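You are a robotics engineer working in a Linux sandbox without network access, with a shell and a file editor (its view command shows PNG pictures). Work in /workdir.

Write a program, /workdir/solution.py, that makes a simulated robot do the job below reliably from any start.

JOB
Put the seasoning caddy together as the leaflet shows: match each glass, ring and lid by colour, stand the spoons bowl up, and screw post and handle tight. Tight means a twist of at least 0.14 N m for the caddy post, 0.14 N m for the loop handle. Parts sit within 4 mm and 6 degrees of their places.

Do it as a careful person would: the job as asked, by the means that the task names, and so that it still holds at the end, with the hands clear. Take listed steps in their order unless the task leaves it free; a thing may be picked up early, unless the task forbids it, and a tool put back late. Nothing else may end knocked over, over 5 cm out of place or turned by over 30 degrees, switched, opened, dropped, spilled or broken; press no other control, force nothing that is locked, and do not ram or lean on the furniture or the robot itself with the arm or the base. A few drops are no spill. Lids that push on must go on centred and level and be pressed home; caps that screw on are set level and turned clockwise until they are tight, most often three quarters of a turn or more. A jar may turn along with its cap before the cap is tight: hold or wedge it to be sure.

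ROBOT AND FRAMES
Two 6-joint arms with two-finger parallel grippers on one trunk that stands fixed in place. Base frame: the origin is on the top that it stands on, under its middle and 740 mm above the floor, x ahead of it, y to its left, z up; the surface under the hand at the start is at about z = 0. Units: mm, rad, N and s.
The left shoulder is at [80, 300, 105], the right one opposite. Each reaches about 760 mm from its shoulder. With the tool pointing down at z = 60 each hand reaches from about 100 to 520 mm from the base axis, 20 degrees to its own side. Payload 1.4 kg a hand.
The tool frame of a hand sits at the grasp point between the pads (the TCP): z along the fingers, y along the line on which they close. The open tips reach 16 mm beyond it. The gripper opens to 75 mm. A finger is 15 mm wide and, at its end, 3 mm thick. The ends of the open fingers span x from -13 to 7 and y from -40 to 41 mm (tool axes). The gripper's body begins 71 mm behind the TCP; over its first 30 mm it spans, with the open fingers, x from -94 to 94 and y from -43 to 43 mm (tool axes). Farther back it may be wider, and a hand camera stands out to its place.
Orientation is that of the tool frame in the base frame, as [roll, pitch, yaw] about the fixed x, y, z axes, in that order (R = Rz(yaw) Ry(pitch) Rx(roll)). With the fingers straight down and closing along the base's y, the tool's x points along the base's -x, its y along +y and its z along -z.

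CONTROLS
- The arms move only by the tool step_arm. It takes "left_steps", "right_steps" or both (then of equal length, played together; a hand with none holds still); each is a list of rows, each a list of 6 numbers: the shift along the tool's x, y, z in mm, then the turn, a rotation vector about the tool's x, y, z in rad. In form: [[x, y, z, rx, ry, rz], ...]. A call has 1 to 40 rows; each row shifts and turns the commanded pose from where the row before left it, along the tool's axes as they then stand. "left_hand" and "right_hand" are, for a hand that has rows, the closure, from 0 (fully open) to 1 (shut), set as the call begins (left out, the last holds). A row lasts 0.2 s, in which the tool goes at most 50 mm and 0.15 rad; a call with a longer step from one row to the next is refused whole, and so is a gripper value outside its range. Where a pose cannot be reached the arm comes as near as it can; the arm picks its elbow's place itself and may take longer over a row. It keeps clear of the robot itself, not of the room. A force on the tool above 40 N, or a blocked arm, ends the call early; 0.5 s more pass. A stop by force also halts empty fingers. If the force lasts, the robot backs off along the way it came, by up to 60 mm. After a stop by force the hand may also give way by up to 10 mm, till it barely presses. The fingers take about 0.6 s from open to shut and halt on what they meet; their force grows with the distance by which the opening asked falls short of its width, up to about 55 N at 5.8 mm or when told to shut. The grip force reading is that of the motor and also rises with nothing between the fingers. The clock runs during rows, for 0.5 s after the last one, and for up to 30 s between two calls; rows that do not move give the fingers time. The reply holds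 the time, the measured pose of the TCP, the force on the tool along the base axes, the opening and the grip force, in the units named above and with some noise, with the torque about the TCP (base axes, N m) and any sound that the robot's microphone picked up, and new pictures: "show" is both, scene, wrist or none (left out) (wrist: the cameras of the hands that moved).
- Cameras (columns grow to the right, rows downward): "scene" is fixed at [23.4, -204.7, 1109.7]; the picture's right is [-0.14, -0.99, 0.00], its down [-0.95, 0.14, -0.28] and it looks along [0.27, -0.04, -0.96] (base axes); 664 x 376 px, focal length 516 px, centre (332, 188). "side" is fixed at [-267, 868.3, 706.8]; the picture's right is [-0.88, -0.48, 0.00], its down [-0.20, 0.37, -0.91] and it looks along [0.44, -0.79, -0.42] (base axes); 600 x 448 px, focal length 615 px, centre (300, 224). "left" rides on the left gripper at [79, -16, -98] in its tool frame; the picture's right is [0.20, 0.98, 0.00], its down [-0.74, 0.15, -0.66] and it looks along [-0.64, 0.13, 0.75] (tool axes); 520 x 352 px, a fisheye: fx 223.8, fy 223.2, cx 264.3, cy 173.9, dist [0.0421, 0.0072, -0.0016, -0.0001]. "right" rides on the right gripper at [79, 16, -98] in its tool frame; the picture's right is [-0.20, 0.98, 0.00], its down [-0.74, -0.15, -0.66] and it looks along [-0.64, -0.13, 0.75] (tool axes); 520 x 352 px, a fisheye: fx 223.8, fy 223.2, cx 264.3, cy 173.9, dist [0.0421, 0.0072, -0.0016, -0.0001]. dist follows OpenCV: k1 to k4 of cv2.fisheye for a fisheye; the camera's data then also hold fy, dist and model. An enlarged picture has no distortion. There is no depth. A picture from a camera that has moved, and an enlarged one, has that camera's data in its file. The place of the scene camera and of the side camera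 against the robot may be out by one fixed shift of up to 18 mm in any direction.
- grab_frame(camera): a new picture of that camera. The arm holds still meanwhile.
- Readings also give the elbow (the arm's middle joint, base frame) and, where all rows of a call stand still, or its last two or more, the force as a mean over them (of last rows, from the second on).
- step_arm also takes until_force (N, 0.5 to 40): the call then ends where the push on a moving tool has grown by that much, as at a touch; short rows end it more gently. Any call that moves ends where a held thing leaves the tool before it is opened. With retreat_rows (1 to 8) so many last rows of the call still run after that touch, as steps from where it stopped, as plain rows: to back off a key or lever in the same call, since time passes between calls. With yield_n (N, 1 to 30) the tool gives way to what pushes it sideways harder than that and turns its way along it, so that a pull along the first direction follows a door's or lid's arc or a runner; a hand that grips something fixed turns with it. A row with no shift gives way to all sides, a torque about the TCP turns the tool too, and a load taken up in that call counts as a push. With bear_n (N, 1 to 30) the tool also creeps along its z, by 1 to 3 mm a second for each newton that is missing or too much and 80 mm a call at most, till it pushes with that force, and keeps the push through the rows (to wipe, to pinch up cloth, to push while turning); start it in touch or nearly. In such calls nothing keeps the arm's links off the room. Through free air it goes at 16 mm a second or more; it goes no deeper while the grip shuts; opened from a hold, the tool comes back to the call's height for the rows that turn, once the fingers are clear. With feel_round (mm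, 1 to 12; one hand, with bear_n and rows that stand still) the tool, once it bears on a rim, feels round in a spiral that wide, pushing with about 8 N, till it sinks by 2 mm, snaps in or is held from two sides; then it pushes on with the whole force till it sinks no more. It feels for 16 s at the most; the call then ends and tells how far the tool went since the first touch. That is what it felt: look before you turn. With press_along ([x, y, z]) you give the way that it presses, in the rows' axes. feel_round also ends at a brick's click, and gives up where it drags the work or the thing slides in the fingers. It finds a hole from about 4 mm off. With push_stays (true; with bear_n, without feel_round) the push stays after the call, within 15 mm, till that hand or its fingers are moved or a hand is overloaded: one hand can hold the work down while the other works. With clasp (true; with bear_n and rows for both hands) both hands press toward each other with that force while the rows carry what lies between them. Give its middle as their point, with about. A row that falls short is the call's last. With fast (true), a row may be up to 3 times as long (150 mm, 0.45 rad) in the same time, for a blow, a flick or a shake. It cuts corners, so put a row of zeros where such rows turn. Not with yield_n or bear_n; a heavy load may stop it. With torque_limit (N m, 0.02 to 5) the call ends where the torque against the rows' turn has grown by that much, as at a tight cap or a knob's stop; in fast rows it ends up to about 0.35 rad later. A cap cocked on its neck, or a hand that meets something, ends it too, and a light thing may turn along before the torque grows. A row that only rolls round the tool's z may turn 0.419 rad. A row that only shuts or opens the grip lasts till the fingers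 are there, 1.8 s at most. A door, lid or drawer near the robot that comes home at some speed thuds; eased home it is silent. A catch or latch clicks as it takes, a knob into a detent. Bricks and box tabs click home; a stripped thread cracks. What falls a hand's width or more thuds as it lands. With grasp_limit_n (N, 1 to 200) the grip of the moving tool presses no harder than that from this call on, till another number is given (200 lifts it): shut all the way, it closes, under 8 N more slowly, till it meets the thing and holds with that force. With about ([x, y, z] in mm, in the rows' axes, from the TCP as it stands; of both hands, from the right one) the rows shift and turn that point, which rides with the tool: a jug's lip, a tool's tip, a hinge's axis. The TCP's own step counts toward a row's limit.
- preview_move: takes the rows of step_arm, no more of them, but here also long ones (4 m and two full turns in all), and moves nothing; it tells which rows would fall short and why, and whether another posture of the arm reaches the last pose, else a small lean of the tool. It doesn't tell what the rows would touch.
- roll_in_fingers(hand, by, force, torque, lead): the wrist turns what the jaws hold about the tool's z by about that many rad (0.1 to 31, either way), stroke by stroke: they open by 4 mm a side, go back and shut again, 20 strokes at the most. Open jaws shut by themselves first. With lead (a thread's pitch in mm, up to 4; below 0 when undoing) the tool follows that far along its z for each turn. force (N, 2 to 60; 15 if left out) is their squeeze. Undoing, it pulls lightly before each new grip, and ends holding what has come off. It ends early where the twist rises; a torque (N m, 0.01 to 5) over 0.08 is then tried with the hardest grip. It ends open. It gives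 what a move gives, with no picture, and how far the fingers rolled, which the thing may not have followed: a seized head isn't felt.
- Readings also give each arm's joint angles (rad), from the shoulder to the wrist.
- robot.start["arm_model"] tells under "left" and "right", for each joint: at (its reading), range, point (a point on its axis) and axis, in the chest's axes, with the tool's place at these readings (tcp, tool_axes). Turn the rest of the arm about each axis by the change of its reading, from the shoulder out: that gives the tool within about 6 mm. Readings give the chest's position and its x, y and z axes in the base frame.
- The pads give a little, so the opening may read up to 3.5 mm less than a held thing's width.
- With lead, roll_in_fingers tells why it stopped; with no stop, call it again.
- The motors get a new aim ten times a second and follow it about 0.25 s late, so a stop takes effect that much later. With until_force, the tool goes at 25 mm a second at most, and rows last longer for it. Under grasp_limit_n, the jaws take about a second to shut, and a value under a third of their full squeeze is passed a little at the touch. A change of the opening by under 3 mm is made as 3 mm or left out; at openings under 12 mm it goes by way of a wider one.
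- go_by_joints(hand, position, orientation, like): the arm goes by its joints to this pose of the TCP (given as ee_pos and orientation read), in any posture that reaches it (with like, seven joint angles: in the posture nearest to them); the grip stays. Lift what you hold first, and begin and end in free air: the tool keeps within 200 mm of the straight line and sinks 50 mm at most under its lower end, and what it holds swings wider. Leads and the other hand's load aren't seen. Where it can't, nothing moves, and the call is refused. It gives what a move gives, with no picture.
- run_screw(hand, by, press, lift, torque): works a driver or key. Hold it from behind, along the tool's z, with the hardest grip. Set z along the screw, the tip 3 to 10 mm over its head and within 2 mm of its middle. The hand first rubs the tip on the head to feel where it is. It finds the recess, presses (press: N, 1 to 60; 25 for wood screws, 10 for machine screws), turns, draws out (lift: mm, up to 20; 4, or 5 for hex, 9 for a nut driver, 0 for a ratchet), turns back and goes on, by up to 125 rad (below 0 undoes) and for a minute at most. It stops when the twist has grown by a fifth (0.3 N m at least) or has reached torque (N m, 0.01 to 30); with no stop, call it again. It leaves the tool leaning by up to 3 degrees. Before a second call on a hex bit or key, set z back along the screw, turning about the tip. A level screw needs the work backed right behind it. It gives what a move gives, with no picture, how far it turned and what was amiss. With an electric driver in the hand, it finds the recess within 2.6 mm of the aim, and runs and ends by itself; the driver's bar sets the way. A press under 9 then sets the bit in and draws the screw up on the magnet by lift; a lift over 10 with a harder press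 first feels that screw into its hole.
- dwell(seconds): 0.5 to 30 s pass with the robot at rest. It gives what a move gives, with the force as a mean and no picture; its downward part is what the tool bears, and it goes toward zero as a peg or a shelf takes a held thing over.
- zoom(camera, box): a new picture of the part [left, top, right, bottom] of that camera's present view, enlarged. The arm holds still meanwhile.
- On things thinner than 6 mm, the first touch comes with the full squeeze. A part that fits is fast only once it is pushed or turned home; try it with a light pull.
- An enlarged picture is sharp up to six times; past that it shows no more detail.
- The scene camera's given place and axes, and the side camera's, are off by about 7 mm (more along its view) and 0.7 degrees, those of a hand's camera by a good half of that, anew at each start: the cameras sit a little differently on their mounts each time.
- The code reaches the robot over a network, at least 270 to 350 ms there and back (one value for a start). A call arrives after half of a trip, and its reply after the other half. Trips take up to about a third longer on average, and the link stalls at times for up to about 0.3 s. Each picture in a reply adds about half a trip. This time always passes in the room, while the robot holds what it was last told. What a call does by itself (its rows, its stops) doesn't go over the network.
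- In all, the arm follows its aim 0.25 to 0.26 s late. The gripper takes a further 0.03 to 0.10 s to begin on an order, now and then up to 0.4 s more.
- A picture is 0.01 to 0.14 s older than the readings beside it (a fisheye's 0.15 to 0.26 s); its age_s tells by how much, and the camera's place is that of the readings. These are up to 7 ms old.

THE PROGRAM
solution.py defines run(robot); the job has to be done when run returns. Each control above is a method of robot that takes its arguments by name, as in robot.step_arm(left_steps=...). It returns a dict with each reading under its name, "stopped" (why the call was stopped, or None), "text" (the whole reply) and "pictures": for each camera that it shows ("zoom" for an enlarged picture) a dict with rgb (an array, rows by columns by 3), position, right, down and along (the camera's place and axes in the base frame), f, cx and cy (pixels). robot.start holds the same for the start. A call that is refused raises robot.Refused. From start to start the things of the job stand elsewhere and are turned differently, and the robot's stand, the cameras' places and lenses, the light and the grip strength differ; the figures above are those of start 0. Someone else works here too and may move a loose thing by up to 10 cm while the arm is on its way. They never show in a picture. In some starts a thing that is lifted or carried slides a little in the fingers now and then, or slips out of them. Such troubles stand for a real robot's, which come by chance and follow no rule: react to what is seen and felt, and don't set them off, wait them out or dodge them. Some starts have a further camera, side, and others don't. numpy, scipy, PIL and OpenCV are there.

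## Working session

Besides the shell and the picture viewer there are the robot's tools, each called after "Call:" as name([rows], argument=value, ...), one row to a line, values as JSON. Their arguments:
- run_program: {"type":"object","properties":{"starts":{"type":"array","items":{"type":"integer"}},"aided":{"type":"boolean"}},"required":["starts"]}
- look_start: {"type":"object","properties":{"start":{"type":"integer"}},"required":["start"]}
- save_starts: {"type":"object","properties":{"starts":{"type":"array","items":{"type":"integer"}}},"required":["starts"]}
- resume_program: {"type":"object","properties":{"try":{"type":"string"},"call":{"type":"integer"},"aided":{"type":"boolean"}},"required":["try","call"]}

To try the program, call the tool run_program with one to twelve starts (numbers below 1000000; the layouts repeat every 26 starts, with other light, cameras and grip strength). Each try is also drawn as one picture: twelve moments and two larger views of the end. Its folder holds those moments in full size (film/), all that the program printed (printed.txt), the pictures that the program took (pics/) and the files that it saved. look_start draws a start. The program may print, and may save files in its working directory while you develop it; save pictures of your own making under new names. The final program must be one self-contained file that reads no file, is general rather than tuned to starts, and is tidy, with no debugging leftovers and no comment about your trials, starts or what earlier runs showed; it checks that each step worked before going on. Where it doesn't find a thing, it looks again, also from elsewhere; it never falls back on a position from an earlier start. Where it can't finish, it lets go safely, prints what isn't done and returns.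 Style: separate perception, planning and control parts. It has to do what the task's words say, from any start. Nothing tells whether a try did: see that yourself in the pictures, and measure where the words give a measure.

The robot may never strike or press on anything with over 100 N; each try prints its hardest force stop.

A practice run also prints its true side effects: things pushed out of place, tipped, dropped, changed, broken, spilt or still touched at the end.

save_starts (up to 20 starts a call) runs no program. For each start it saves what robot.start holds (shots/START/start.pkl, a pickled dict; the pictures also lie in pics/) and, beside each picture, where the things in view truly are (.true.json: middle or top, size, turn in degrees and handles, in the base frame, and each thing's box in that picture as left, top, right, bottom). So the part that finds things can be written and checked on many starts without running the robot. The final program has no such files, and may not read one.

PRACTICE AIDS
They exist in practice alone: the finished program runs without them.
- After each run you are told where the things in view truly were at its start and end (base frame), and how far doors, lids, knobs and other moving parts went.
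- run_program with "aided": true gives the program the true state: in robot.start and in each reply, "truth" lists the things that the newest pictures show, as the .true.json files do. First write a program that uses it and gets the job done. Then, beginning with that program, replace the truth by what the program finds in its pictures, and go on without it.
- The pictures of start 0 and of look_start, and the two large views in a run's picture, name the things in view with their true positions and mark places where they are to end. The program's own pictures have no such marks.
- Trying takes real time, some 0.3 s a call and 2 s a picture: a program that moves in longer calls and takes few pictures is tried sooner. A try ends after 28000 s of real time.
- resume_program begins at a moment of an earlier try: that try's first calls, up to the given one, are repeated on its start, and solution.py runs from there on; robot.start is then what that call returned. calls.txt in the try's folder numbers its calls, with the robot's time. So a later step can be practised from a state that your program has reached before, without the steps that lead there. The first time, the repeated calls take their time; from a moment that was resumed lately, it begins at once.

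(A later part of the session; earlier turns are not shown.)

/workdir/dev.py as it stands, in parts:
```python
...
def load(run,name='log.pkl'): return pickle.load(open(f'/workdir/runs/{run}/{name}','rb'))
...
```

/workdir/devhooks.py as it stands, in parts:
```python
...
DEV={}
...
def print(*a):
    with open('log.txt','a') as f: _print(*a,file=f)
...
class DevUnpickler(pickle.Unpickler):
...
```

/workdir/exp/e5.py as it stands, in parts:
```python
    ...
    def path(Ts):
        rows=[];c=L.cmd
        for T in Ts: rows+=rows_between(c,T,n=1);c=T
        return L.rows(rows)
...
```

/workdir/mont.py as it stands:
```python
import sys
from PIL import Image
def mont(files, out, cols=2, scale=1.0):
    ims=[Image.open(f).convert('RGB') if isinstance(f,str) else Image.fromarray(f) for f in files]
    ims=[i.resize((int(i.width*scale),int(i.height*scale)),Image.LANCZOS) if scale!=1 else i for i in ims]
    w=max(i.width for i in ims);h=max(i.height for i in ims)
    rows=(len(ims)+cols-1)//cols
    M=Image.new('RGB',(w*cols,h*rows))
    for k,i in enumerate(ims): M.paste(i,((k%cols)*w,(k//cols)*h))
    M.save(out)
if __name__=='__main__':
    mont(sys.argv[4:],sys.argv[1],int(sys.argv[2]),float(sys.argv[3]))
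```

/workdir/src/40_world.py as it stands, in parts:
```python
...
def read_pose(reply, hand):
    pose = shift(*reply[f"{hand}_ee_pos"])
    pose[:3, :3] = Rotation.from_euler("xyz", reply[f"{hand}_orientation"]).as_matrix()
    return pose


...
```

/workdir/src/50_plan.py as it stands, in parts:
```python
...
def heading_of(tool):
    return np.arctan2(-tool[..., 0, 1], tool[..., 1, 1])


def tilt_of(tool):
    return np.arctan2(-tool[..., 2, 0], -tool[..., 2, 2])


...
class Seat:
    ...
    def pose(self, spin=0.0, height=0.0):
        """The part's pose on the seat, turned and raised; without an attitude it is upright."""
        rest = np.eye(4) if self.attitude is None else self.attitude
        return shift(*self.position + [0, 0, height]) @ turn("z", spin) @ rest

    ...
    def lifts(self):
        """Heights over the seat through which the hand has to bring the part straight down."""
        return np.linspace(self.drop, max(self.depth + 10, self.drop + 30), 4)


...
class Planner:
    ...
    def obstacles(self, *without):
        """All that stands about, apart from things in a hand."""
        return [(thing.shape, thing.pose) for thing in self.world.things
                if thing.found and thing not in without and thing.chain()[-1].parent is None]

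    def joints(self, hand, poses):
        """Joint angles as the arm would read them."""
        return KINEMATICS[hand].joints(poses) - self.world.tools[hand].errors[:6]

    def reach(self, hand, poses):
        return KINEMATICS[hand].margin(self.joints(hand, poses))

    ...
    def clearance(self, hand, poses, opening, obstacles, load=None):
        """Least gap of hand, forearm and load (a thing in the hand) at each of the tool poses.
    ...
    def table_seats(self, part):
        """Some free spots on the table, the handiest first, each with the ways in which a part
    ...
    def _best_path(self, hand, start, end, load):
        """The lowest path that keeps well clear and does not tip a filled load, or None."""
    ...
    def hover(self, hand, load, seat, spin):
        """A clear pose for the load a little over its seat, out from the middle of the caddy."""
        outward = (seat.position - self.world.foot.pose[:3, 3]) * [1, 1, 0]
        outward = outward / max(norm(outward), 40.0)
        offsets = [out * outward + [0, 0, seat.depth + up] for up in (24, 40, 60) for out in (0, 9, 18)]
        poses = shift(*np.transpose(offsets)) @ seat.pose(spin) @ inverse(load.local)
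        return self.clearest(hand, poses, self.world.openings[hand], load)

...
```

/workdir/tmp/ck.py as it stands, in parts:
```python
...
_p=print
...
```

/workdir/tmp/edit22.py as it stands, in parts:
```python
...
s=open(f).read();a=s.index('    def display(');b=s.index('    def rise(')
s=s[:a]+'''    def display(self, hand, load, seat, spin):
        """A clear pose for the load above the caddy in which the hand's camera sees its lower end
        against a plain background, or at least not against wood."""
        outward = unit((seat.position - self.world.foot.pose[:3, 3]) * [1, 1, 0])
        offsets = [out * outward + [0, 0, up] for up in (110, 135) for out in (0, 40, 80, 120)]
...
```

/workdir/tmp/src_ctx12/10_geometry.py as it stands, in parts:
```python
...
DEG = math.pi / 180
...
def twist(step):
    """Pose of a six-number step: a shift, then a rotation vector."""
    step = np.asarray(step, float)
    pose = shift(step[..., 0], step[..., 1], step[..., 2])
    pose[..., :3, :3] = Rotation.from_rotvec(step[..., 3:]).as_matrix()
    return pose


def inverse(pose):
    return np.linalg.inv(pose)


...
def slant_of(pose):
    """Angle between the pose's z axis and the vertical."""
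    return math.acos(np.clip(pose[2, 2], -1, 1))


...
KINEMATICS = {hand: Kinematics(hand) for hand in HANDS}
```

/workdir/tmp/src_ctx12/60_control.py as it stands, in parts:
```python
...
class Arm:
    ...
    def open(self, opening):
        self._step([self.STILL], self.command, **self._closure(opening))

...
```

```bash
cd /workdir; ls runs/036_start17/pics | grep png | awk -F_ '$1>=563 && $1<=592' | tr '\n' ' '; cd runs/036_start17/pics; python3 ../../../mont.py /workdir/tmp/a.png 3 0.6 563_zoom.png 565_zoom.png 568_zoom.png 573_zoom.png 576_zoom.png 579_zoom.png 2>&1 | tail -1; cd /workdir; sed -n '1373,1625p' runs/036_start17/log.txt | grep -v -E "measure .* (lid|foot|ring frame)" | sed -E 's/ +/ /g' | cut -c1-150
```

```text
565_zoom.png 568_zoom.png 573_zoom.png 576_zoom.png 578_zoom.png 581_zoom.png 583_zoom.png 586_zoom.png 589_zoom.png 591_zoom.png FileNotFoundError: [Errno 2] No such file or directory: '563_zoom.png'
== checkpoint 14 spoon 2 at call 865, clock 1860.1, real 4492
pick spoon 2 right [ 0 0 52] 8.7 33 -30 15.1
 [868] measure right spoon 2: ok q 0.81 d [-3.7 2.5 0.7] [ 0.3 -1.6 0.5] m3 slant 90.4 T[ 253 -217 4] y-58 t90 err[-5.3 -9. 1.1]
 [870] measure right spoon 2: ok q 0.86 d [-0.3 1.1 -0.5] [-0.3 0.3 0.2] m3 slant 90.3 T[ 253 -217 4] y-58 t90 err[-6.1 -8. 1. ]
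grip error [-6.4 -0.29 2.1 0. -0.03 0. ]
width 7.7 25.7
 [875] measure right spoon 2: ok q 0.97 d [ 0.1 0.4 -0.5] [-1.8 -0.1 0.1] m3 slant 87.0 T[ 263 -214 72] y-57 t87 err[-5.7 -7.5 0.8]
DISPLAY [ 1.71 -39.96 110. ]
 [877] measure right spoon 2: ok q 0.94 d [-0.1 -0.4 0.1] [0.9 0. 0. ] m1 slant 1.4 T[319 -83 189] y-17 t2 err[ -2.3 -10.7 -0.3]
offset [ -0.24 -20.51 62.39] slant 0.5 force [-0.2, -0.1, 1.0]
offset [-1.42 1.33 42.73] slant 0.4 force [-0.1, -0.4, 0.6]
offset [-2.6 -0.73 39.82] slant 0.1 force [-0.7, 0.4, -1.0]
offset [-0.74 -1. 40.45] slant 0.1 force [0.3, 0.6, -0.3]
offset [-3.05 -0.52 37.83] slant 0.1 force [-0.1, 0.4, -0.3]
offset [ 2.43 3.54 30.39] slant 1.8 force [-1.4, -1.5, 2.6]
DISPLAY [ 1.64 -39.97 110. ]
 [896] measure right spoon 2: ok q 0.96 d [-1.7 -2.8 0.4] [ 3.1 -0. 0. ] m13 slant 2.8 T[319 -82 187] y-17 t4 err[-1.3 -9.8 -0.4]
offset [ 0.89 -19.16 65.33] slant 0.7 force [0.4, 0.3, 0.4]
offset [-2.8 0.07 38.8 ] slant 0.3 force [-0.3, 0.5, -1.1]
offset [-2.71 -0.33 37.39] slant 0.4 force [-0.1, 0.5, -1.0]
offset [-10.36 -20.26 41.45] slant 0.3 force [0.3, -0.3, -1.1]
offset [-2.48 0.1 37.88] slant 0.5 force [0.1, 0.4, -0.4]
 [911] TEXT stopped in row 5 (right hand): the force on the tool changed by as much as was asked; the commanded pose now lies on the row's line, as fa
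offset [12.36 14.95 36.72] slant 2.8 force [0.0, 0.0, -0.3]
DISPLAY [ -3.24 -79.93 110. ]
 [915] measure right spoon 2: ok q 0.97 d [ -7.1 -12.1 1.9] [12.9 0.1 -0.1] m235 slant 12.1 T[ 315 -113 187] y-17 t13 err[-3.3 -7.3 1.4]
offset [ 1.52 -14.14 79.42] slant 2.0 force [0.0, 0.2, 1.0]
offset [-0.76 0.66 39.34] slant 0.2 force [-0.4, -0.7, 0.5]
offset [ 4.29 3.43 33.25] slant 3.2 force [0.1, -2.1, 3.3]
DISPLAY [ -2.38 -79.96 110. ]
 [925] measure right spoon 2: ok q 0.96 d [-3.8 -6.7 1.6] [ 7. -0.1 0.4] m43 slant 6.9 T[ 313 -117 183] y-14 t8 err[ 0.2 -8.7 1.1]
offset [ 1.3 -6.23 94.43] slant 0.2 force [0.0, 0.7, 0.5]
offset [-4.53 0.39 37.62] slant 0.5 force [0.6, 0.1, 0.8]
offset [-1.6 0.35 41.24] slant 0.3 force [-1.3, -1.0, -1.3]
offset [-2.33 -1.81 38.17] slant 0.1 force [-0.9, -0.4, 0.5]
offset [-0.67 -1.41 39.66] slant 0.2 force [-0.3, 0.3, 0.7]
offset [ 5.8 5.92 33.48] slant 2.7 force [-0.6, -1.0, 2.0]
DISPLAY [ 4.5 -119.92 110. ]
 [944] measure right spoon 2: ok q 0.95 d [-2. -3.4 -0.2] [ 4.3 -0.1 -0.3] m23 slant 4.1 T[ 321 -162 193] y-14 t4 err[ 0.8 -9.6 0.7]
offset [-0.72 0.16 98.6 ] slant 0.4 force [-0.1, -0.6, 0.3]
offset [-1.48 0.63 42.21] slant 0.5 force [-0.6, -0.1, 0.6]
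offset [-1.72 -0.52 38.69] slant 0.3 force [0.8, -0.1, -0.9]
offset [-2.46 -0.68 41.17] slant 0.3 force [0.2, 0.3, -0.3]
offset [-1.87 -0.56 39.02] slant 0.1 force [0.4, 0.1, 0.8]
offset [ 1.07 -0.5 31.43] slant 2.7 force [-0.8, 1.0, 1.6]
DISPLAY [ -0. -0. 135.]
 [961] measure right spoon 2: ok q 0.93 d [ 0.5 0.6 -0.6] [-1.3 0.1 -1.2] m6 slant 0.1 T[317 -47 210] y-15 t1 err[-1.8 -7.8 0.9]
offset [ 1.28 -1.07 99.78] slant 0.7 force [0.6, -0.4, 0.4]
offset [ 0.47 1.84 49.47] slant 1.7 force [0.3, 0.5, -0.4]
offset [-3.38 -0.8 40.62] slant 0.4 force [-0.3, 0.6, -0.5]
offset [-3.96 0.49 39.07] slant 0.1 force [-1.3, -0.5, 0.6]
offset [-1.35 -0.88 39.74] slant 0.2 force [-0.4, -0.1, -0.1]
offset [ 7.19 6.67 33.6 ] slant 3.4 force [-0.9, -0.4, 4.2]
Trouble: the spoon 2 does not go into its place.
Trouble: there is no place for the spoon 2.
```

```bash
cd /workdir; P=runs/036_start17/pics; python3 mont.py tmp/a.png 3 0.6 $P/565_zoom.png $P/568_zoom.png $P/573_zoom.png $P/576_zoom.png $P/578_zoom.png $P/581_zoom.png; ls $P | grep png | awk -F_ '$1>=872 && $1<=900' | tr '\n' ' '; ls runs/036_start17 | head -30; python3 -c "
from PIL import Image;print(Image.open('tmp/a.png').size)"
```

```text
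872_zoom.png 874_zoom.png 878_zoom.png 883_scene.png 884_zoom.png 885_zoom.png 886_zoom.png 887_zoom.png 888_zoom.png 890_zoom.png 892_zoom.png 898_zoom.png 900_zoom.png calls.txt
cases.pkl
ck_0017.pkl
ck_0037.pkl
ck_0058.pkl
ck_0135.pkl
ck_0159.pkl
ck_0182.pkl
ck_0207.pkl
ck_0228.pkl
ck_0256.pkl
ck_0302.pkl
ck_0321.pkl
ck_0348.pkl
ck_0376.pkl
ck_0509.pkl
ck_0533.pkl
ck_0561.pkl
ck_0865.pkl
ck_1006.pkl
film
film.png
log.txt
pics
printed.txt
search_0827_spoon2.pkl
search_0829_spoon2.pkl
solution.py
steps.pkl
trace.txt
(936, 624)
```

View /workdir/tmp/a.png

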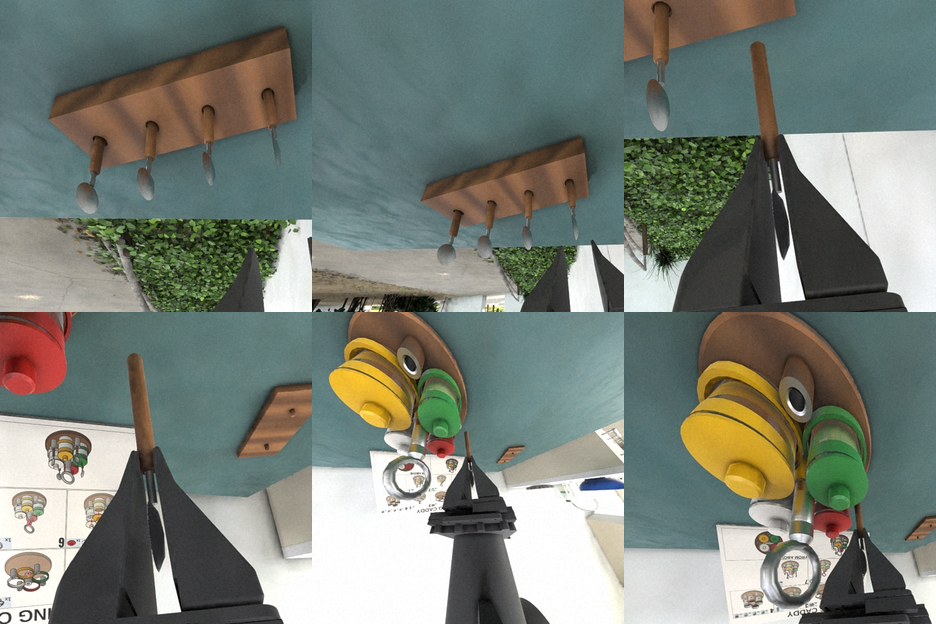

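```bash
cd /workdir; cat > tmp/pics.py <<'EOF'
import sys,glob,os
run=sys.argv[1];want=[int(x) for x in sys.argv[2:]]
calls=[l.split() for l in open(f'runs/{run}/calls.txt') if l[0].isdigit()]
shots=[int(c[0]) for c in calls if c[3] in('zoom','grab_frame')]
files=sorted((f for f in glob.glob(f'runs/{run}/pics/*.png') if not os.path.basename(f).startswith('000')),key=lambda f:int(os.path.basename(f).split('_')[0]))
assert len(files)==len(shots),(len(files),len(shots))
m=dict(zip(shots,files));print(' '.join(m[w] for w in want))
EOF
F=$(python3 tmp/pics.py 036_start17 566 570 573 584 589 592 877 890 894 961 973 975); echo $F | head -c 300; grep -E "zoom" runs/036_start17/calls.txt | awk '$1>=875 && $1<=980{printf "%s ",$1}'
```

```text
875 877 879 882 885 888 891 893 896 898 901 904 907 910 912 915 917 920 922 925 927 930 933 936 939 941 944 946 949 951 954 956 958 961 963 965 968 971 973 975 Traceback (most recent call last):
  File "/workdir/tmp/pics.py", line 7, in <module>
    m=dict(zip(shots,files));print(' '.join(m[w] for w in want))
                                   ~~~~~~~~^^^^^^^^^^^^^^^^^^^^
  File "/workdir/tmp/pics.py", line 7, in <genexpr>
    m=dict(zip(shots,files));print(' '.join(m[w] for w in want))
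                                            ~^^^
KeyError: 890
```

```bash
cd /workdir; F=$(python3 tmp/pics.py 036_start17 566 570 573 584 589 592 877 891 893 961 973 975); python3 mont.py tmp/a.png 4 0.6 $F
```

```text
(no output)
```

View /workdir/tmp/a.png

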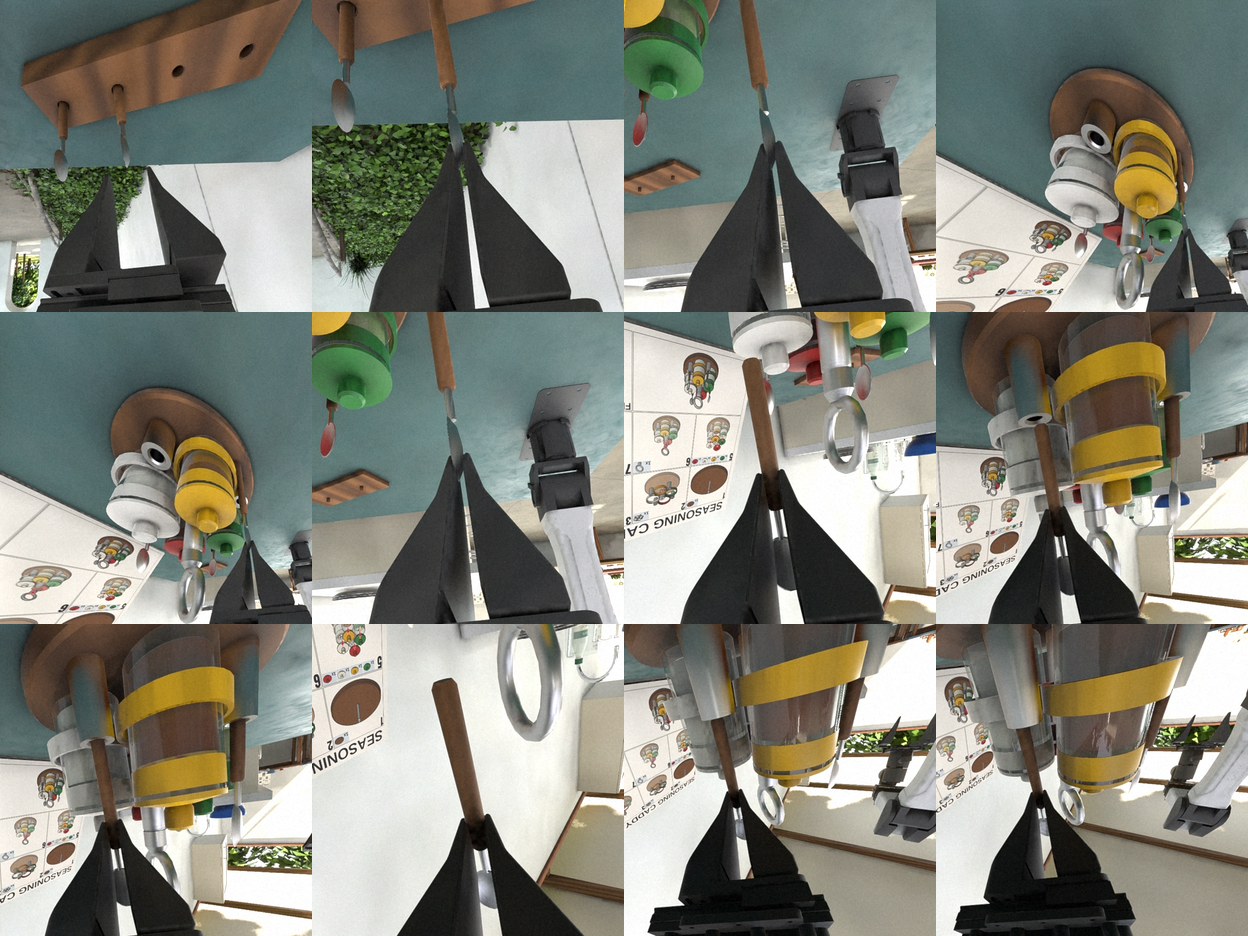

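```bash
cd /workdir; cat devhooks.py | cut -c1-220 | head -130; grep -E "^\[?(56[6-9]|57[0-2]|89[0-3])\b" runs/036_start17/trace.txt | cut -c1-260 | head -30; head -c 600 runs/036_start17/trace.txt
```

```text
# ---------------- dev hooks (not part of the final program) ----------------
import pickle, time, os, sys, traceback
np.set_printoptions(precision=2, suppress=True, linewidth=200)
class DevRobot:
    def __init__(s, robot): s.r=robot; s.start=robot.start; s.Refused=robot.Refused; s.n=0; s.truth={}; s.last=robot.start; s.clock=0
    def __getattr__(s, name):
        f=getattr(s.r,name)
        def call(**kw):
            t0=time.time();cpu=t0-DEV.get('t1',t0);s.n+=1; r=f(**kw); s.last=r; c0=s.clock; s.clock=r.get('clock',s.clock);DEV['t1']=time.time()
            for h in HANDS:
                if h+'_steps' in kw or kw.get('hand')==h:
                    a=DEV['job'].arms[h];rd=read_pose(r,h)
                    info=f"{h} rows {len(kw.get(h+'_steps',[]))} { {k:v for k,v in kw.items() if 'steps' not in k} } pos {rd[:3,3]} lag {rd[:3,3]-a.command[:3,3]} F {r[h+'_contact_force']} M {r[h+'_wrist_torque']} open {
            else: info=kw.get('camera','')
            if name=='step_arm':
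                with open('steps.pkl','ab') as g: pickle.dump(dict(n=s.n,hand=h,kw=kw,before=a.command,payload=a.tool.payload,bearing=a.bearing,reply={k:v for k,v in r.items() if k not in('pictures','truth')}),g)
            with open('trace.txt','a') as g: g.write(f"{s.n} {name} clock {s.clock} dt {s.clock-c0:.1f} real {DEV['t1']-t0:.1f} cpu {cpu:.1f} {info}\n")
            for line in r.get('text','').split('\n'):
                if not line.startswith(('left_','right_','clock','chest','truth')) and 'joints allow' not in line and name not in ('zoom','grab_frame'): print(f'   [{s.n}] TEXT',line[:300])
            for k in r:
                if 'sound' in k or 'heard' in k or 'micro' in k: print(f'   [{s.n}] SOUND',k,r[k])
            s.note(r)
            return r
        return call
    def note(s,r):
        if 'truth' in r and r.get('pictures'): s.truth=r['truth']
DEV={}
def dev_overlay(view,items,others):
    im=view.rgb.copy()
    for shape,pose in items:
        e=visible_edges(view,shape,pose,[o for o in others if o[0] is not shape],5)
        if not len(e.points): continue
        o,w=match_edges(view,e,1.3)
        for p,ww,oo in zip(e.pixels,w,o): cv2.circle(im,tuple(int(v) for v in p*16-8),11,(255,0,255) if ww>.06 and abs(oo)<1.3 else (0,0,0),-1,cv2.LINE_AA,4)
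    return im
def dev_truth(thing):
    alias={'red glass':'chilli','white glass':'sugar','yellow glass':'fish','green glass':'vinegar'}
    n=alias.get(thing.name,thing.name.split()[0] if 'spoon ' in thing.name and 'rack' not in thing.name else thing.name)
    ts=[t for t in DEV['robot'].truth if n in t['name']]
    if not ts: return ''
    half={'foot':40,'ring frame':26,'post':32,'loop handle':39}.get(thing.name,38 if 'glass' in thing.name else 14.5 if 'lid' in thing.name else 57.5)
    c=apply(thing.pose,[0,0,half]);t=min(ts,key=lambda t:norm(c-t['centre']))
    return f"T{np.array(t['centre']).astype(int)} y{t['yaw']:.0f} t{t['tilt']:.0f} err{(c-t['centre']).round(1)}"
_fit_shape=fit_shape
def fit_shape(view,shape,expected,cov,scene):
    f=_fit_shape(view,shape,expected,cov,scene);DEV.setdefault('fits',[]).append((f,expected,cov,scene,shape));return f
_fit_stick=fit_stick
def fit_stick(view,shape,expected,cov,scene,hinge):
    f=_fit_stick(view,shape,expected,cov,scene,hinge);DEV.setdefault('fits',[]).append((f,expected,cov,scene,shape));return f
_ca=colour_agreement
def colour_agreement(*a):
    v=_ca(*a);DEV.setdefault('cas',[]).append(v);return v
_ta=background_agreement
def background_agreement(*a):
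    v=_ta(*a);DEV.setdefault('tas',[]).append(v);return v
_print=print
def print(*a):
    with open('log.txt','a') as f: _print(*a,file=f)
def dev_wrap(name):
    orig=getattr(World,name)
    def wrapped(self,cam,view,thing,*a):
        DEV['fits']=[];DEV['cas']=[];DEV['tas']=[];before=thing.pose;t0=time.time();ok=orig(self,cam,view,thing,*a);n=DEV['robot'].n
        if DEV['fits']:
            f,exp,cov,scene,shape=max(DEV['fits'],key=lambda x:x[0].quality);d=step_between(exp,f.pose)
            print(f"   [{n}] {name} {cam} {thing.name}: {'ok' if ok else 'NO' if ok is False else 'hid'} q",' '.join('%.2f'%x[0].quality for x in DEV['fits']),*(['c',np.array(DEV['cas']),'a',np.array(DEV['tas'])] if DEV[
            if DEV.get('view') is not view: DEV['view']=view;DEV['im']=view.rgb.copy()
            v=View.__new__(View);v.__dict__=dict(view.__dict__,rgb=DEV['im']);DEV['im']=dev_overlay(v,[(shape,f.pose)],scene)
            cv2.imwrite(f'v{n:04d}.jpg',DEV['im'][::-1,::-1,::-1] if cam in HANDS else DEV['im'][...,::-1],[1,88])
            DEV.setdefault('cases',[]).append(dict(n=n,name=thing.name,cam=cam,ok=ok,lens=vars(view.lens),table=view.table,exp=exp,cov=cov,pose=f.pose,q=f.quality,opening=self.openings.get(cam),mount=self.cameras[cam].lo
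                camera=self.cameras[cam].pose,reading=self.tools[cam].reading if cam in HANDS else None,poses={t.name:t.pose for t in self.things if t.found},truth=DEV['robot'].truth))
        else: print(f"   [{n}] {name} {cam} {thing.name}: no candidates")
        return ok
    setattr(World,name,wrapped)
dev_wrap('measure');dev_wrap('search')
class DevPickler(pickle.Pickler):
    def persistent_id(s,o):
        if isinstance(o,DevRobot): return ('robot',)
        if isinstance(o,type) and o.__name__ in globals() and globals()[o.__name__] is o: return ('class',o.__name__)
        if isinstance(o,Shape): return ('shape',[t.name for t in DEV['job'].world.things if t.shape is o][0])
        if isinstance(o,dict) and 'pictures' in o: return ('reply',{k:v for k,v in o.items() if k!='pictures'})
class DevUnpickler(pickle.Unpickler):
    def persistent_load(s,p):
        if p[0]=='robot': return DEV['robot']
        if p[0]=='class': return globals()[p[1]]
        if p[0]=='reply': return p[1]
        if 'fresh' not in DEV: DEV['fresh']=World(type('R',(),{'start':DEV['start0']})())
        return [t.shape for t in DEV['fresh'].things if t.name==p[1]][0]
def checkpoint(label):
    r=DEV['robot'];print(f'== checkpoint {label} at call {r.n}, clock {r.clock}, real {time.time()-DEV["t0"]:.0f}')
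    with open(f'ck_{r.n:04d}.pkl','wb') as f:
        pickle.dump((r.n,DEV['start0']),f);DevPickler(f).dump(DEV['job'])
def dev_begin(robot):
    DEV.clear();DEV['robot']=r=DevRobot(robot);DEV['t0']=time.time();DEV['start0']=robot.start
    if RESUME:
        import io,base64,zlib
        f=io.BytesIO(zlib.decompress(base64.b64decode(RESUME)));r.n,DEV['start0']=pickle.load(f);DEV['job']=DevUnpickler(f).load()
    else: DEV['job']=Job(r)
    return DEV['job']
_search=World.search
def saving_search(w,name,view,thing):
    n=DEV['robot'].n
    if thing.found and DEV.get('save',True) and hasattr(DEV['robot'],'clock'):
        with open(f'search_{n:04d}_{thing.name.replace(" ","")}.pkl','wb') as f:
            pickle.dump((n,DEV['start0']),f);DevPickler(f).dump(DEV['job'])
            pickle.dump(dict(name=name,thing=thing.name,png=cv2.imencode('.png',view.rgb)[1],lens=vars(view.lens),table=view.table,truth=DEV['robot'].truth),f)
    return _search(w,name,view,thing)
World.search=saving_search
def dev_end():
    pickle.dump(DEV.get('cases',[]),open('cases.pkl','wb'));print('real time %.0f'%(time.time()-DEV['t0']))

def dev_around(cls,name,before=None,after=None):
    orig=getattr(cls,name)
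    def wrapped(*a,**k):
        if before: before(*a,**k)
        r=orig(*a,**k)
        if after: after(r,*a,**k)
        return r
    setattr(cls,name,wrapped)
def dev_ft(arm): return "force",arm.reply[f"{arm.hand}_contact_force"],"torque",arm.reply[f"{arm.hand}_wrist_torque"]
dev_around(Job,'approach',after=lambda r,j,part,pick:print("grip error",step_between(j.gripping(part,pick),j.arms[pick.hand].pose)))
dev_around(Arm,'close',after=lambda r,arm,force:print("width",r,arm.reply[f"{arm.hand}_finger_force"]))
dev_around(Job,'take',before=lambda j,step,pick:print("pick",step.part.name,pick.hand,np.round(pick.grip.point),pick.grip.width,round(pick.heading/DEG),round(pick.tilt/DEG),round(pick.cost,1)))
dev_around(Job,'inspect',after=lambda r,j,arm,seat,part:print("offset",part.pose[:3,3]-seat.position,"slant %.1f"%(slant_of(part.pose)/DEG),*dev_ft(arm)[:2]))
dev_around(Arm,'wiggle',before=lambda arm,pose,radius,push:print("WIGGLE",radius))
dev_around(Planner,'display',after=lambda r,p,hand,load,seat,spin:print('DISPLAY',(r@load.local)[:3,3]-seat.position))
dev_around(Arm,'relax',before=lambda arm:arm.bearing and print("bearing",*dev_ft(arm)))
dev_around(Job,'stroke',after=lambda r,j,step,swing,*a:print("stroke turned %.0f"%(r[0]/DEG),r[2]))
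dev_around(Planner,'swing',after=lambda s,*a:print("swing",s.entry.hand,np.array([s.tilt,s.first,s.last,s.entry.heading,s.entry.tilt])/DEG))
566 zoom clock 1251.3 dt 0.0 real 1.8 cpu 0.0 right
567 step_arm clock 1256.0 dt 4.7 real 5.2 cpu 0.4 right rows 14 {'until_force': 12} pos [ 310.7 -416.8   86. ] lag [  0.75  -1.2  -58.91] F [0.5, 1.0, 0.6] M [0.02, 0.02, -0.02] open 30.4
568 step_arm clock 1258.2 dt 2.2 real 1.9 cpu 0.0 right rows 1 {'grasp_limit_n': 25, 'right_hand': 1.0} pos [ 310.3 -417.    83.1] lag [ 0.01 -0.47  0.9 ] F [-0.5, 1.0, 0.3] M [0.0, -0.01, 0.01] open 7.4
569 step_arm clock 1260.8 dt 2.6 real 4.9 cpu 0.0 right rows 9 {} pos [ 310.4 -416.1  161.8] lag [ 0.11  0.43 79.6 ] F [-0.9, -0.5, -0.2] M [0.01, 0.0, 0.0] open 3.8
570 zoom clock 1260.8 dt 0.0 real 2.4 cpu 0.0 right
571 step_arm clock 1270.5 dt 9.7 real 16.2 cpu 0.3 right rows 40 {} pos [ 211.9 -110.5  199.1] lag [-98.21 306.48  35.85] F [-0.2, -0.9, -0.3] M [-0.01, 0.03, -0.03] open 3.8
572 step_arm clock 1274.5 dt 4.0 real 7.3 cpu 0.0 right rows 16 {} pos [201.4   6.3 211.6] lag [ -9.12 115.5    9.7 ] F [0.3, -1.2, -1.3] M [0.01, 0.01, 0.06] open 3.8
890 step_arm clock 1941.1 dt 2.6 real 4.7 cpu 0.0 right rows 9 {} pos [307.  -53.2 127.1] lag [-1.3  -0.26 -4.23] F [-0.1, 0.4, -0.3] M [0.03, 0.01, 0.01] open 7.7
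891 zoom clock 1941.1 dt 0.0 real 1.9 cpu 0.0 right
892 step_arm clock 1944.0 dt 2.9 real 5.3 cpu 0.5 right rows 5 {'until_force': 5} pos [310.6 -50.  119. ] lag [ 3.33  2.94 -8.96] F [-1.4, -1.5, 2.6] M [-0.11, 0.1, -0.03] open 7.7
893 zoom clock 1944.0 dt 0.0 real 2.3 cpu 0.0 right
1 step_arm clock 6.8 dt 6.8 real 4.7 cpu 0.0 left rows 30 {} pos [ 61.7 600.4 230.4] lag [-334.1  304.6  114.9] F [-0.6, -0.4, 0.4] M [0.01, 0.0, -0.03] open 75.0
2 zoom clock 6.8 dt 0.0 real 3.4 cpu 0.0 left
3 step_arm clock 14.4 dt 7.6 real 4.7 cpu 0.3 right rows 30 {} pos [  60.1 -603.   231.1] lag [-337.5 -306.9  110.4] F [0.0, -1.1, 1.1] M [-0.01, -0.01, -0.02] open 75.0
4 zoom clock 14.4 dt 0.0 real 5.3 cpu 0.0 right
5 grab_frame clock 14.4 dt 0.0 real 1.9 cpu 0.3 scene
6 zoom clock 14.4 dt 0.0 real 2.2 cpu 0.0 scene
7 zoom clock 14.4 dt 0.0 real 1.4 cpu 0.1 scene
8 zoom clock 14.4 dt 0.
```

```bash
cd /workdir; grep -n -E "TUBE|RACK|^SPOON" src/20_shapes.py; grep -n -A12 "^SPOON" src/20_shapes.py; sed -n 1,14p tmp/t6.py
```

```text
229:FOOT_TOP, STUD_TOP, HUB_TOP, TUBE_TOP, RING_TOP = 16.0, 80.0, 52.0, 38.0, 36.0
231:STAND_TOP, STAND_PLACE, RACK_TOP, RACK_FLOOR, TUBE_FLOOR = 12.0, 47.2, 32.0, 5.3, 4.0
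233:TUBES = ((64, 0), (0, 64), (0, -64), (-64, 0))
234:RACK_HOLES, THREAD_PITCH, THREAD_START = (-90, -30, 30, 90), 1.25, 5.0
240:              *(tube_solid(place) for place in TUBES),
251:SPOON = Shape(Lathe([(0, 0, WOOD), (2.85, 0, WOOD), (4.35, 1.5, WOOD), (4.35, 68.5, WOOD), (2.85, 70, WOOD),
258:RACK = Shape(box(231.6, 60.5, RACK_TOP, WOOD),
259:             *(Lathe([(0, 0, HOLE), (5.5, 0, HOLE), (5.5, 0.05, HOLE), (0, 0.05, HOLE)], shift(x, 0, RACK_TOP))
260:               for x in RACK_HOLES))
251:SPOON = Shape(Lathe([(0, 0, WOOD), (2.85, 0, WOOD), (4.35, 1.5, WOOD), (4.35, 68.5, WOOD), (2.85, 70, WOOD),
252-                     (1.85, 70, MIRROR), (1.85, 85, MIRROR), (0, 85, MIRROR)]),
253-              Lathe([(11 * math.sin(a), 99.4 - 15.8 * math.cos(a), MIRROR)
254-                     for a in np.linspace(0, math.pi, 13)], squash=0.26))
255-STAND = Shape(box(179, 75, STAND_TOP, WOOD),
256-              *(Lathe([(0, 0, WOOD), (3.3, 0, WOOD), (3.3, 10, WOOD), (0, 10, WOOD)], shift(x, 0, STAND_TOP))
257-                for x in (-STAND_PLACE, STAND_PLACE)))
258-RACK = Shape(box(231.6, 60.5, RACK_TOP, WOOD),
259-             *(Lathe([(0, 0, HOLE), (5.5, 0, HOLE), (5.5, 0.05, HOLE), (0, 0.05, HOLE)], shift(x, 0, RACK_TOP))
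260-               for x in RACK_HOLES))
261-LEAFLET = Shape(Block([(x + back, y, z) for x, z in ((0, 0), (147, 266)) for y in (-209, 209)
262-                       for back in (0, 3)], WHITE))
263-LEAFLET_BASE = Shape(Block(list(itertools.product((0, 200), (-212, 212), (0, 3))), WHITE))
"""replay saved searches: t6.py run:n,n ... ; draws tmp/v*.jpg"""
exec(open('tmp/ck.py').read())
import re
def print(*a): _p('   ',re.sub(r' d \[.*m\d+','',re.sub(' +',' ',' '.join(str(x) for x in a))))
for spec in sys.argv[1:]:
    run,ns=spec.split(':')
    for n in ns.split(','):
      for f in glob.glob(f'/workdir/runs/{run}/search_{int(n):04d}_*.pkl'):
        DEV.clear();DEV['robot']=None;g=open(f,'rb');n,DEV['start0']=pickle.load(g);job=DEV['job']=DevUnpickler(g).load();m=pickle.load(g);w=job.world
        DEV['robot']=type('R',(),dict(n=n,truth=m['truth']))();th=[t for t in w.things if t.name==m['thing']][0]
        for t in w.things: t.__dict__.setdefault('dropped',t is th)
        for t in w.things: t.__dict__.setdefault('colour',.45 if 'lid' in t.name else .2);t.__dict__.setdefault('home',None)
        if th.home is None:
            if th in w.spoons: th.home=w.rack,shift(RACK_HOLES[w.spoons.index(th)],0,RACK_FLOOR)@turn('z',math.pi/2)
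```

```bash
cd /workdir; cat tmp/ck.py; cat > tmp/t31.py <<'EOF'
exec(open('tmp/ck.py').read())
def ld(f):
    DEV.clear();DEV['robot']=None;g=open(f,'rb');n,DEV['start0']=pickle.load(g);job=DEV['job']=DevUnpickler(g).load();return job
if __name__=='__main__':
  job=ld('/workdir/runs/036_start17/ck_1006.pkl');w=job.world;P=job.planner;arm=job.arms['right'];step=[s for s in job.steps if s.part is arm.load][0];load=arm.load
  _p('tool',arm.pose[:3,3],heading_of(arm.pose)/DEG,tilt_of(arm.pose)/DEG,'reach',P.reach('right',arm.pose)/DEG,P.joints('right',arm.pose)/DEG)
  _p('clear',P.clearance('right',arm.pose[None],w.openings['right'],P.obstacles(),load),'slant',slant_of(load.pose)/DEG,load.pose[:3,3])
  for seat in [step.seat]+list(P.table_seats(load)):
    costs=P.costs('right',seat.pose(P.SPINS)@inverse(load.local),arm.grip.release_opening,seat.lifts(),P.obstacles(),lenient=True)
    _p(seat.place,np.isfinite(costs).sum(),costs.min(),P.SPINS[costs.argmin()]/DEG)
    if np.isfinite(costs.min()):
        h=P.hover('right',load,seat,P.SPINS[costs.argmin()]);_p('  hover',h[:3,3],heading_of(h)/DEG,tilt_of(h)/DEG,P.reach('right',h)/DEG,P.clearance('right',h[None],w.openings['right'],P.obstacles(),load),P._best_path('right',arm.pose,h,load) is not None)
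EOF
python3 tmp/t31.py
```

```text
import os;os.environ['OMP_NUM_THREADS']=os.environ['OPENBLAS_NUM_THREADS']='1'
exec(open('dev.py').read())
_p=print
exec(open('devhooks.py').read());print=_p
def loadck(f):
    DEV.clear();DEV['robot']=None;g=open(f,'rb');n,DEV['start0']=pickle.load(g);DEV['job']=DevUnpickler(g).load();return DEV['job']
tool [314.22 -57.52 214.65] 60.69344226805348 91.33196831175361 reach 22.68663349922687 [ 29.92 -30.93 152.29 -33.42  57.87   3.44]
clear [27.53] slant 2.33732637314694 [321.23 -47.6  153.18]
(0, -64, 4.0) 0 inf -180.0
(np.float64(310.0), np.float64(-240.0), 0.0) 0 inf -180.0
(np.float64(310.0), np.float64(240.0), 0.0) 0 inf -180.0
(np.float64(230.0), np.float64(-160.0), 0.0) 0 inf -180.0
(np.float64(270.0), np.float64(360.0), 0.0) 0 inf -180.0
(np.float64(190.0), np.float64(160.0), 0.0) 0 inf -180.0
(np.float64(230.0), np.float64(-320.0), 0.0) 0 inf -180.0
```

```bash
cd /workdir; awk '/\[877\]/,/\[896\]/' runs/036_start17/log.txt | grep -E "ring frame|white lid|offset" | sed -E 's/ +/ /g; s/measure right //' | cut -c1-140; grep -E "^(87[6-9]|88[0-9]|89[0-9]|90[0-9]) step" runs/036_start17/trace.txt | sed -E 's/ +/ /g; s/clock.*right rows/rows/' | cut -c1-150
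```

```text
 [879] white lid: ok q 0.80 d [0. 0.3 0.5] [ 0.1 -0. 0. ] m2 slant 0.4 T[349 -10 100] y-73 t0 err[-1. -9.4 -0.6]
 [879] ring frame: ok q 0.81 d [ 0.2 0.1 -0. ] [ 0.1 -0. 0. ] m1 slant 0.5 T[316 20 42] y-86 t0 err[-1.1 -8.4 0.3]
offset [ -0.24 -20.51 62.39] slant 0.5 force [-0.2, -0.1, 1.0]
 [882] white lid: ok q 0.57 0.55 d [ 0.7 -0.8 0.1] [ 0.1 0. -0.1] m1 slant 0.4 T[349 -10 100] y-73 t0 err[-0.8 -9.1 -0.6]
 [882] ring frame: ok q 0.75 d [ 0. -0.1 -0.1] [0.2 0. 0.1] m2 slant 0.5 T[316 20 42] y-86 t0 err[-0.9 -8.1 0.3]
offset [-1.42 1.33 42.73] slant 0.4 force [-0.1, -0.4, 0.6]
 [885] white lid: ok q 0.59 0.34 d [-0.1 -0. 0.3] [ 0. -0. -0.1] m0 slant 0.4 T[349 -10 100] y-73 t0 err[-0.7 -8.9 -0.6]
 [885] ring frame: ok q 0.76 d [ 0. -0.1 -0.1] [ 0.2 -0. 0.2] m2 slant 0.5 T[316 20 42] y-86 t0 err[-0.9 -8.1 0.3]
offset [-2.6 -0.73 39.82] slant 0.1 force [-0.7, 0.4, -1.0]
 [888] white lid: ok q 0.65 0.41 d [-1.1 0.6 -0.2] [ 0. 0. -0.2] m2 slant 0.4 T[349 -10 100] y-73 t0 err[-1.5 -8.3 -0.6]
 [888] ring frame: ok q 0.75 d [-0.1 0. -0.1] [ 0.1 -0.1 0.6] m6 slant 0.5 T[316 20 42] y-86 t0 err[-1.5 -7.6 0.3]
offset [-0.74 -1. 40.45] slant 0.1 force [0.3, 0.6, -0.3]
 [891] white lid: ok q 0.56 0.46 d [ 0.4 -0.9 0.1] [-0.2 0. -0.4] m1 slant 0.3 T[349 -10 100] y-73 t0 err[-1.3 -8.5 -0.6]
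 [891] ring frame: ok q 0.76 d [ 0.1 -0.2 -0.1] [ 0.1 -0.1 0.4] m5 slant 0.5 T[316 20 42] y-86 t0 err[-1.4 -7.7 0.3]
offset [-3.05 -0.52 37.83] slant 0.1 force [-0.1, 0.4, -0.3]
 [893] white lid: ok q 0.64 0.57 d [-1. -0.4 -0.2] [ 0.2 0. -0.8] m1 slant 0.4 T[349 -10 100] y-73 t0 err[-1.4 -8.5 -0.6]
 [893] ring frame: ok q 0.75 d [-0.3 0.1 -0.2] [ 0.2 -0.1 0.2] m6 slant 0.5 T[316 20 42] y-86 t0 err[-1.3 -7.7 0.3]
offset [ 2.43 3.54 30.39] slant 1.8 force [-1.4, -1.5, 2.6]
876 step_arm rows 27 {} pos [310.3 -94.4 199.7] lag [ 47.74 114.66 110.94] F [-0.5, -0.1, 0.6] M [-0.01, -0.01, 0.03] open 7.7
878 step_arm rows 4 {} pos [309.2 -72.9 151.2] lag [ -1.89 20.75 -49.17] F [-0.2, -0.1, 1.0] M [-0.01, 0.02, 0.01] open 7.7
880 step_arm rows 12 {} pos [307.8 -54.4 127.8] lag [ -1.9 17.22 -20.6 ] F [-0.5, 0.0, -0.4] M [-0.04, -0.03, 0.0] open 7.7
881 step_arm rows 9 {} pos [308.5 -52.1 131.9] lag [0.53 1.81 3.41] F [-0.1, -0.4, 0.6] M [-0.04, -0.01, -0.03] open 7.7
883 step_arm rows 10 {} pos [308. -53.7 127.7] lag [-0.53 -1.63 -4.08] F [-0.8, -0.2, 0.2] M [-0.03, 0.0, 0.01] open 7.7
884 step_arm rows 9 {} pos [308. -53.8 129.1] lag [-0.35 -0.39 0.37] F [-0.7, 0.4, -1.0] M [0.0, -0.08, 0.0] open 7.7
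886 step_arm rows 10 {} pos [307.5 -53.1 127.8] lag [-0.85 0.37 -1.77] F [-0.1, -0.8, -0.4] M [0.01, -0.04, 0.03] open 7.7
887 step_arm rows 9 {} pos [308.5 -53. 129.5] lag [0.44 0.04 0.6 ] F [0.3, 0.6, -0.3] M [0.01, 0.0, -0.01] open 7.7
889 step_arm rows 10 {} pos [308.3 -53.2 131.3] lag [-0.36 -0.22 1.39] F [0.1, 0.4, -1.5] M [0.02, -0.01, 0.01] open 7.7
890 step_arm rows 9 {} pos [307. -53.2 127.1] lag [-1.3 -0.26 -4.23] F [-0.1, 0.4, -0.3] M [0.03, 0.01, 0.01] open 7.7
892 step_arm rows 5 {'until_force': 5} pos [310.6 -50. 119. ] lag [ 3.33 2.94 -8.96] F [-1.4, -1.5, 2.6] M [-0.11, 0.1, -0.03] open 7.7
894 step_arm rows 8 {} pos [308.3 -50.5 186.9] lag [-0.16 2.3 79.11] F [-0.5, 0.0, 0.2] M [0.04, -0.01, -0.01] open 7.7
895 step_arm rows 3 {} pos [310.3 -92.8 197.3] lag [ 1.83 -41.91 6.75] F [0.3, 0.5, 0.2] M [0.03, -0.02, -0.01] open 7.7
897 step_arm rows 4 {} pos [309.8 -72.2 153.4] lag [ -0.28 21.41 -46.56] F [0.4, 0.3, 0.4] M [0.01, 0.04, 0.01] open 7.7
899 step_arm rows 12 {} pos [308.4 -52.2 130.2] lag [ -0.61 19.19 -17.42] F [-0.4, 0.5, 0.2] M [-0.03, 0.0, -0.01] open 7.7
900 step_arm rows 9 {} pos [307.6 -53.3 127.4] lag [-0.83 -1.08 -2.88] F [-0.3, 0.5, -1.1] M [-0.03, 0.04, 0.0] open 7.7
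902 step_arm rows 10 {} pos [309.6 -53.3 128.9] lag [ 1.78 -0.25 0.68] F [0.9, 0.0, 0.4] M [0.01, -0.03, -0.01] open 7.7
903 step_arm rows 9 {} pos [307.9 -53.2 126.1] lag [-1.55 0.11 -3.17] F [-0.1, 0.5, -1.0] M [-0.05, -0.01, 0.01] open 7.7
905 step_arm rows 10 {} pos [309.1 -54.6 131.8] lag [ 0.86 -1.45 4.73] F [0.0, 0.4, 0.1] M [-0.02, 0.06, -0.01] open 7.7
906 step_arm rows 9 {} pos [309.5 -53.7 129.4] lag [ 0.29 0.6 -2.24] F [0.3, -0.3, -1.1] M [-0.01, 0.02, -0.03] open 7.7
908 step_arm rows 12 {} pos [316.2 -34.6 124.5] lag [ 6.79 19. -5.08] F [-1.3, -1.4, -0.9] M [-0.01, 0.04, 0.0] open 7.7
909 step_arm rows 9 {} pos [317. -33.6 126.6] lag [0.28 0.6 0.85] F [0.1, 0.4, -0.4] M [0.02, 0.03, -0.01] open 7.7
```

```bash
cd /workdir; cat > tmp/t32.py <<'EOF'
exec(open('dev.py').read())
def steps(run):
    g=open(f'runs/{run}/steps.pkl','rb');out=[]
    while True:
        try: out.append(pickle.load(g))
        except EOFError: return out
if __name__=='__main__':
  k=KINEMATICS['right'];real=None
  for s in steps('036_start17'):
    if 878<=s['n']<=906:
        c=s['before'].copy()
        for r in s['kw']['right_steps']: c=c@twist(r)
        q=np.array(s['reply']['right_joint angles'])
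        rd=read_pose(s['reply'],'right')
        print(s['n'],'cmd',c[:3,3],'rd-cmd',rd[:3,3]-c[:3,3],'dq',(k.joints(rd)-k.joints(c))/DEG,'q',(k.joints(rd)/DEG).round())
        if s['n'] in(881,884): print([l[:260] for l in s['reply']['text'].split('\n') if not l.startswith(('left_','right_','clock','chest','truth'))])
EOF
python3 tmp/t32.py
```

```text
878 cmd [309.7  -71.62 148.4 ] rd-cmd [-0.5  -1.28  2.8 ] dq [-0.18 -0.42 -0.43  0.9  -0.17 -0.35] q [ 31. -25. 138.   7.  64. -12.]
880 cmd [308.04 -52.53 129.54] rd-cmd [-0.24 -1.87 -1.74] dq [-0.11 -0.15  0.21  0.29  0.26 -0.05] q [ 35. -21. 142.  -1.  68.  -9.]
881 cmd [308.04 -52.53 129.54] rd-cmd [0.46 0.43 2.36] dq [-0.1  -0.07 -0.32  0.18 -0.28 -0.12] q [ 35. -21. 141.  -1.  67.  -9.]
["right joints allow a turn about the tool's z of: [2.269, -1.92]"]
883 cmd [308.64 -53.2  129.62] rd-cmd [-0.64 -0.5  -1.92] dq [-0.    0.12  0.08  0.21 -0.02 -0.12] q [ 35. -21. 142.  -1.  67.  -9.]
884 cmd [308.64 -53.2  129.62] rd-cmd [-0.64 -0.6  -0.52] dq [-0.05 -0.12  0.09  0.17 -0.03  0.12] q [ 35. -21. 142.  -1.  67.  -9.]
["right joints allow a turn about the tool's z of: [2.269, -1.92]"]
886 cmd [308.67 -53.17 129.89] rd-cmd [-1.17  0.07 -2.09] dq [ 0.29 -0.05  0.39 -0.22  0.37 -0.01] q [ 36. -21. 142.  -1.  68.  -9.]
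887 cmd [308.67 -53.17 129.89] rd-cmd [-0.17  0.17 -0.39] dq [ 0.07  0.16 -0.23  0.38  0.05 -0.04] q [ 35. -21. 141.  -0.  67.  -9.]
889 cmd [307.7  -52.51 129.69] rd-cmd [ 0.6  -0.69  1.61] dq [-0.23 -0.09 -0.34  0.49 -0.24 -0.24] q [ 35. -22. 141.  -0.  67.  -9.]
890 cmd [307.7  -52.51 129.69] rd-cmd [-0.7  -0.69 -2.59] dq [-0.08  0.04  0.47 -0.33 -0.1   0.09] q [ 35. -21. 142.  -1.  67.  -9.]
892 cmd [308.46 -52.8  107.79] rd-cmd [ 2.14  2.8  11.21] dq [ 0.16 -0.79 -1.04  0.26 -0.02  0.03] q [ 36. -20. 144.  -7.  67.  -9.]
894 cmd [308.47 -50.89 190.55] rd-cmd [-0.17  0.39 -3.65] dq [ 0.08  0.29  0.39 -0.31 -0.02 -0.17] q [ 36. -24. 131.  11.  68.  -9.]
895 cmd [310.08 -93.61 199.96] rd-cmd [ 0.22  0.81 -2.66] dq [ 0.25  0.01  0.64 -0.82  0.43  0.57] q [ 26. -28. 129.  20.  60. -14.]
897 cmd [309.01 -71.39 147.62] rd-cmd [ 0.79 -0.81  5.78] dq [-0.35 -0.42 -0.82  0.91 -0.42 -0.31] q [ 30. -27. 141.   2.  62. -10.]
899 cmd [307.92 -52.89 128.78] rd-cmd [0.48 0.69 1.42] dq [ 0.15  0.06 -0.39  0.32  0.24  0.06] q [ 35. -22. 144.  -6.  67.  -8.]
900 cmd [307.92 -52.89 128.78] rd-cmd [-0.32 -0.41 -1.38] dq [-0.16  0.1   0.18 -0.11 -0.25  0.15] q [ 35. -22. 145.  -6.  66.  -8.]
902 cmd [308.99 -53.55 129.16] rd-cmd [ 0.61  0.25 -0.26] dq [-0.01  0.14  0.09 -0.36  0.   -0.07] q [ 35. -22. 145.  -6.  66.  -8.]
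903 cmd [308.99 -53.55 129.16] rd-cmd [-1.09  0.35 -3.06] dq [0.28 0.3  0.07 0.2  0.31 0.11] q [ 35. -22. 145.  -6.  67.  -8.]
905 cmd [309.05 -53.68 129.17] rd-cmd [ 0.05 -0.92  2.63] dq [-0.12 -0.52 -0.09  0.3   0.01 -0.04] q [ 35. -23. 145.  -6.  66.  -8.]
906 cmd [309.05 -53.68 129.17] rd-cmd [ 0.45 -0.02  0.23] dq [-0.06  0.07 -0.08  0.01 -0.03  0.01] q [ 35. -22. 145.  -6.  66.  -8.]
```

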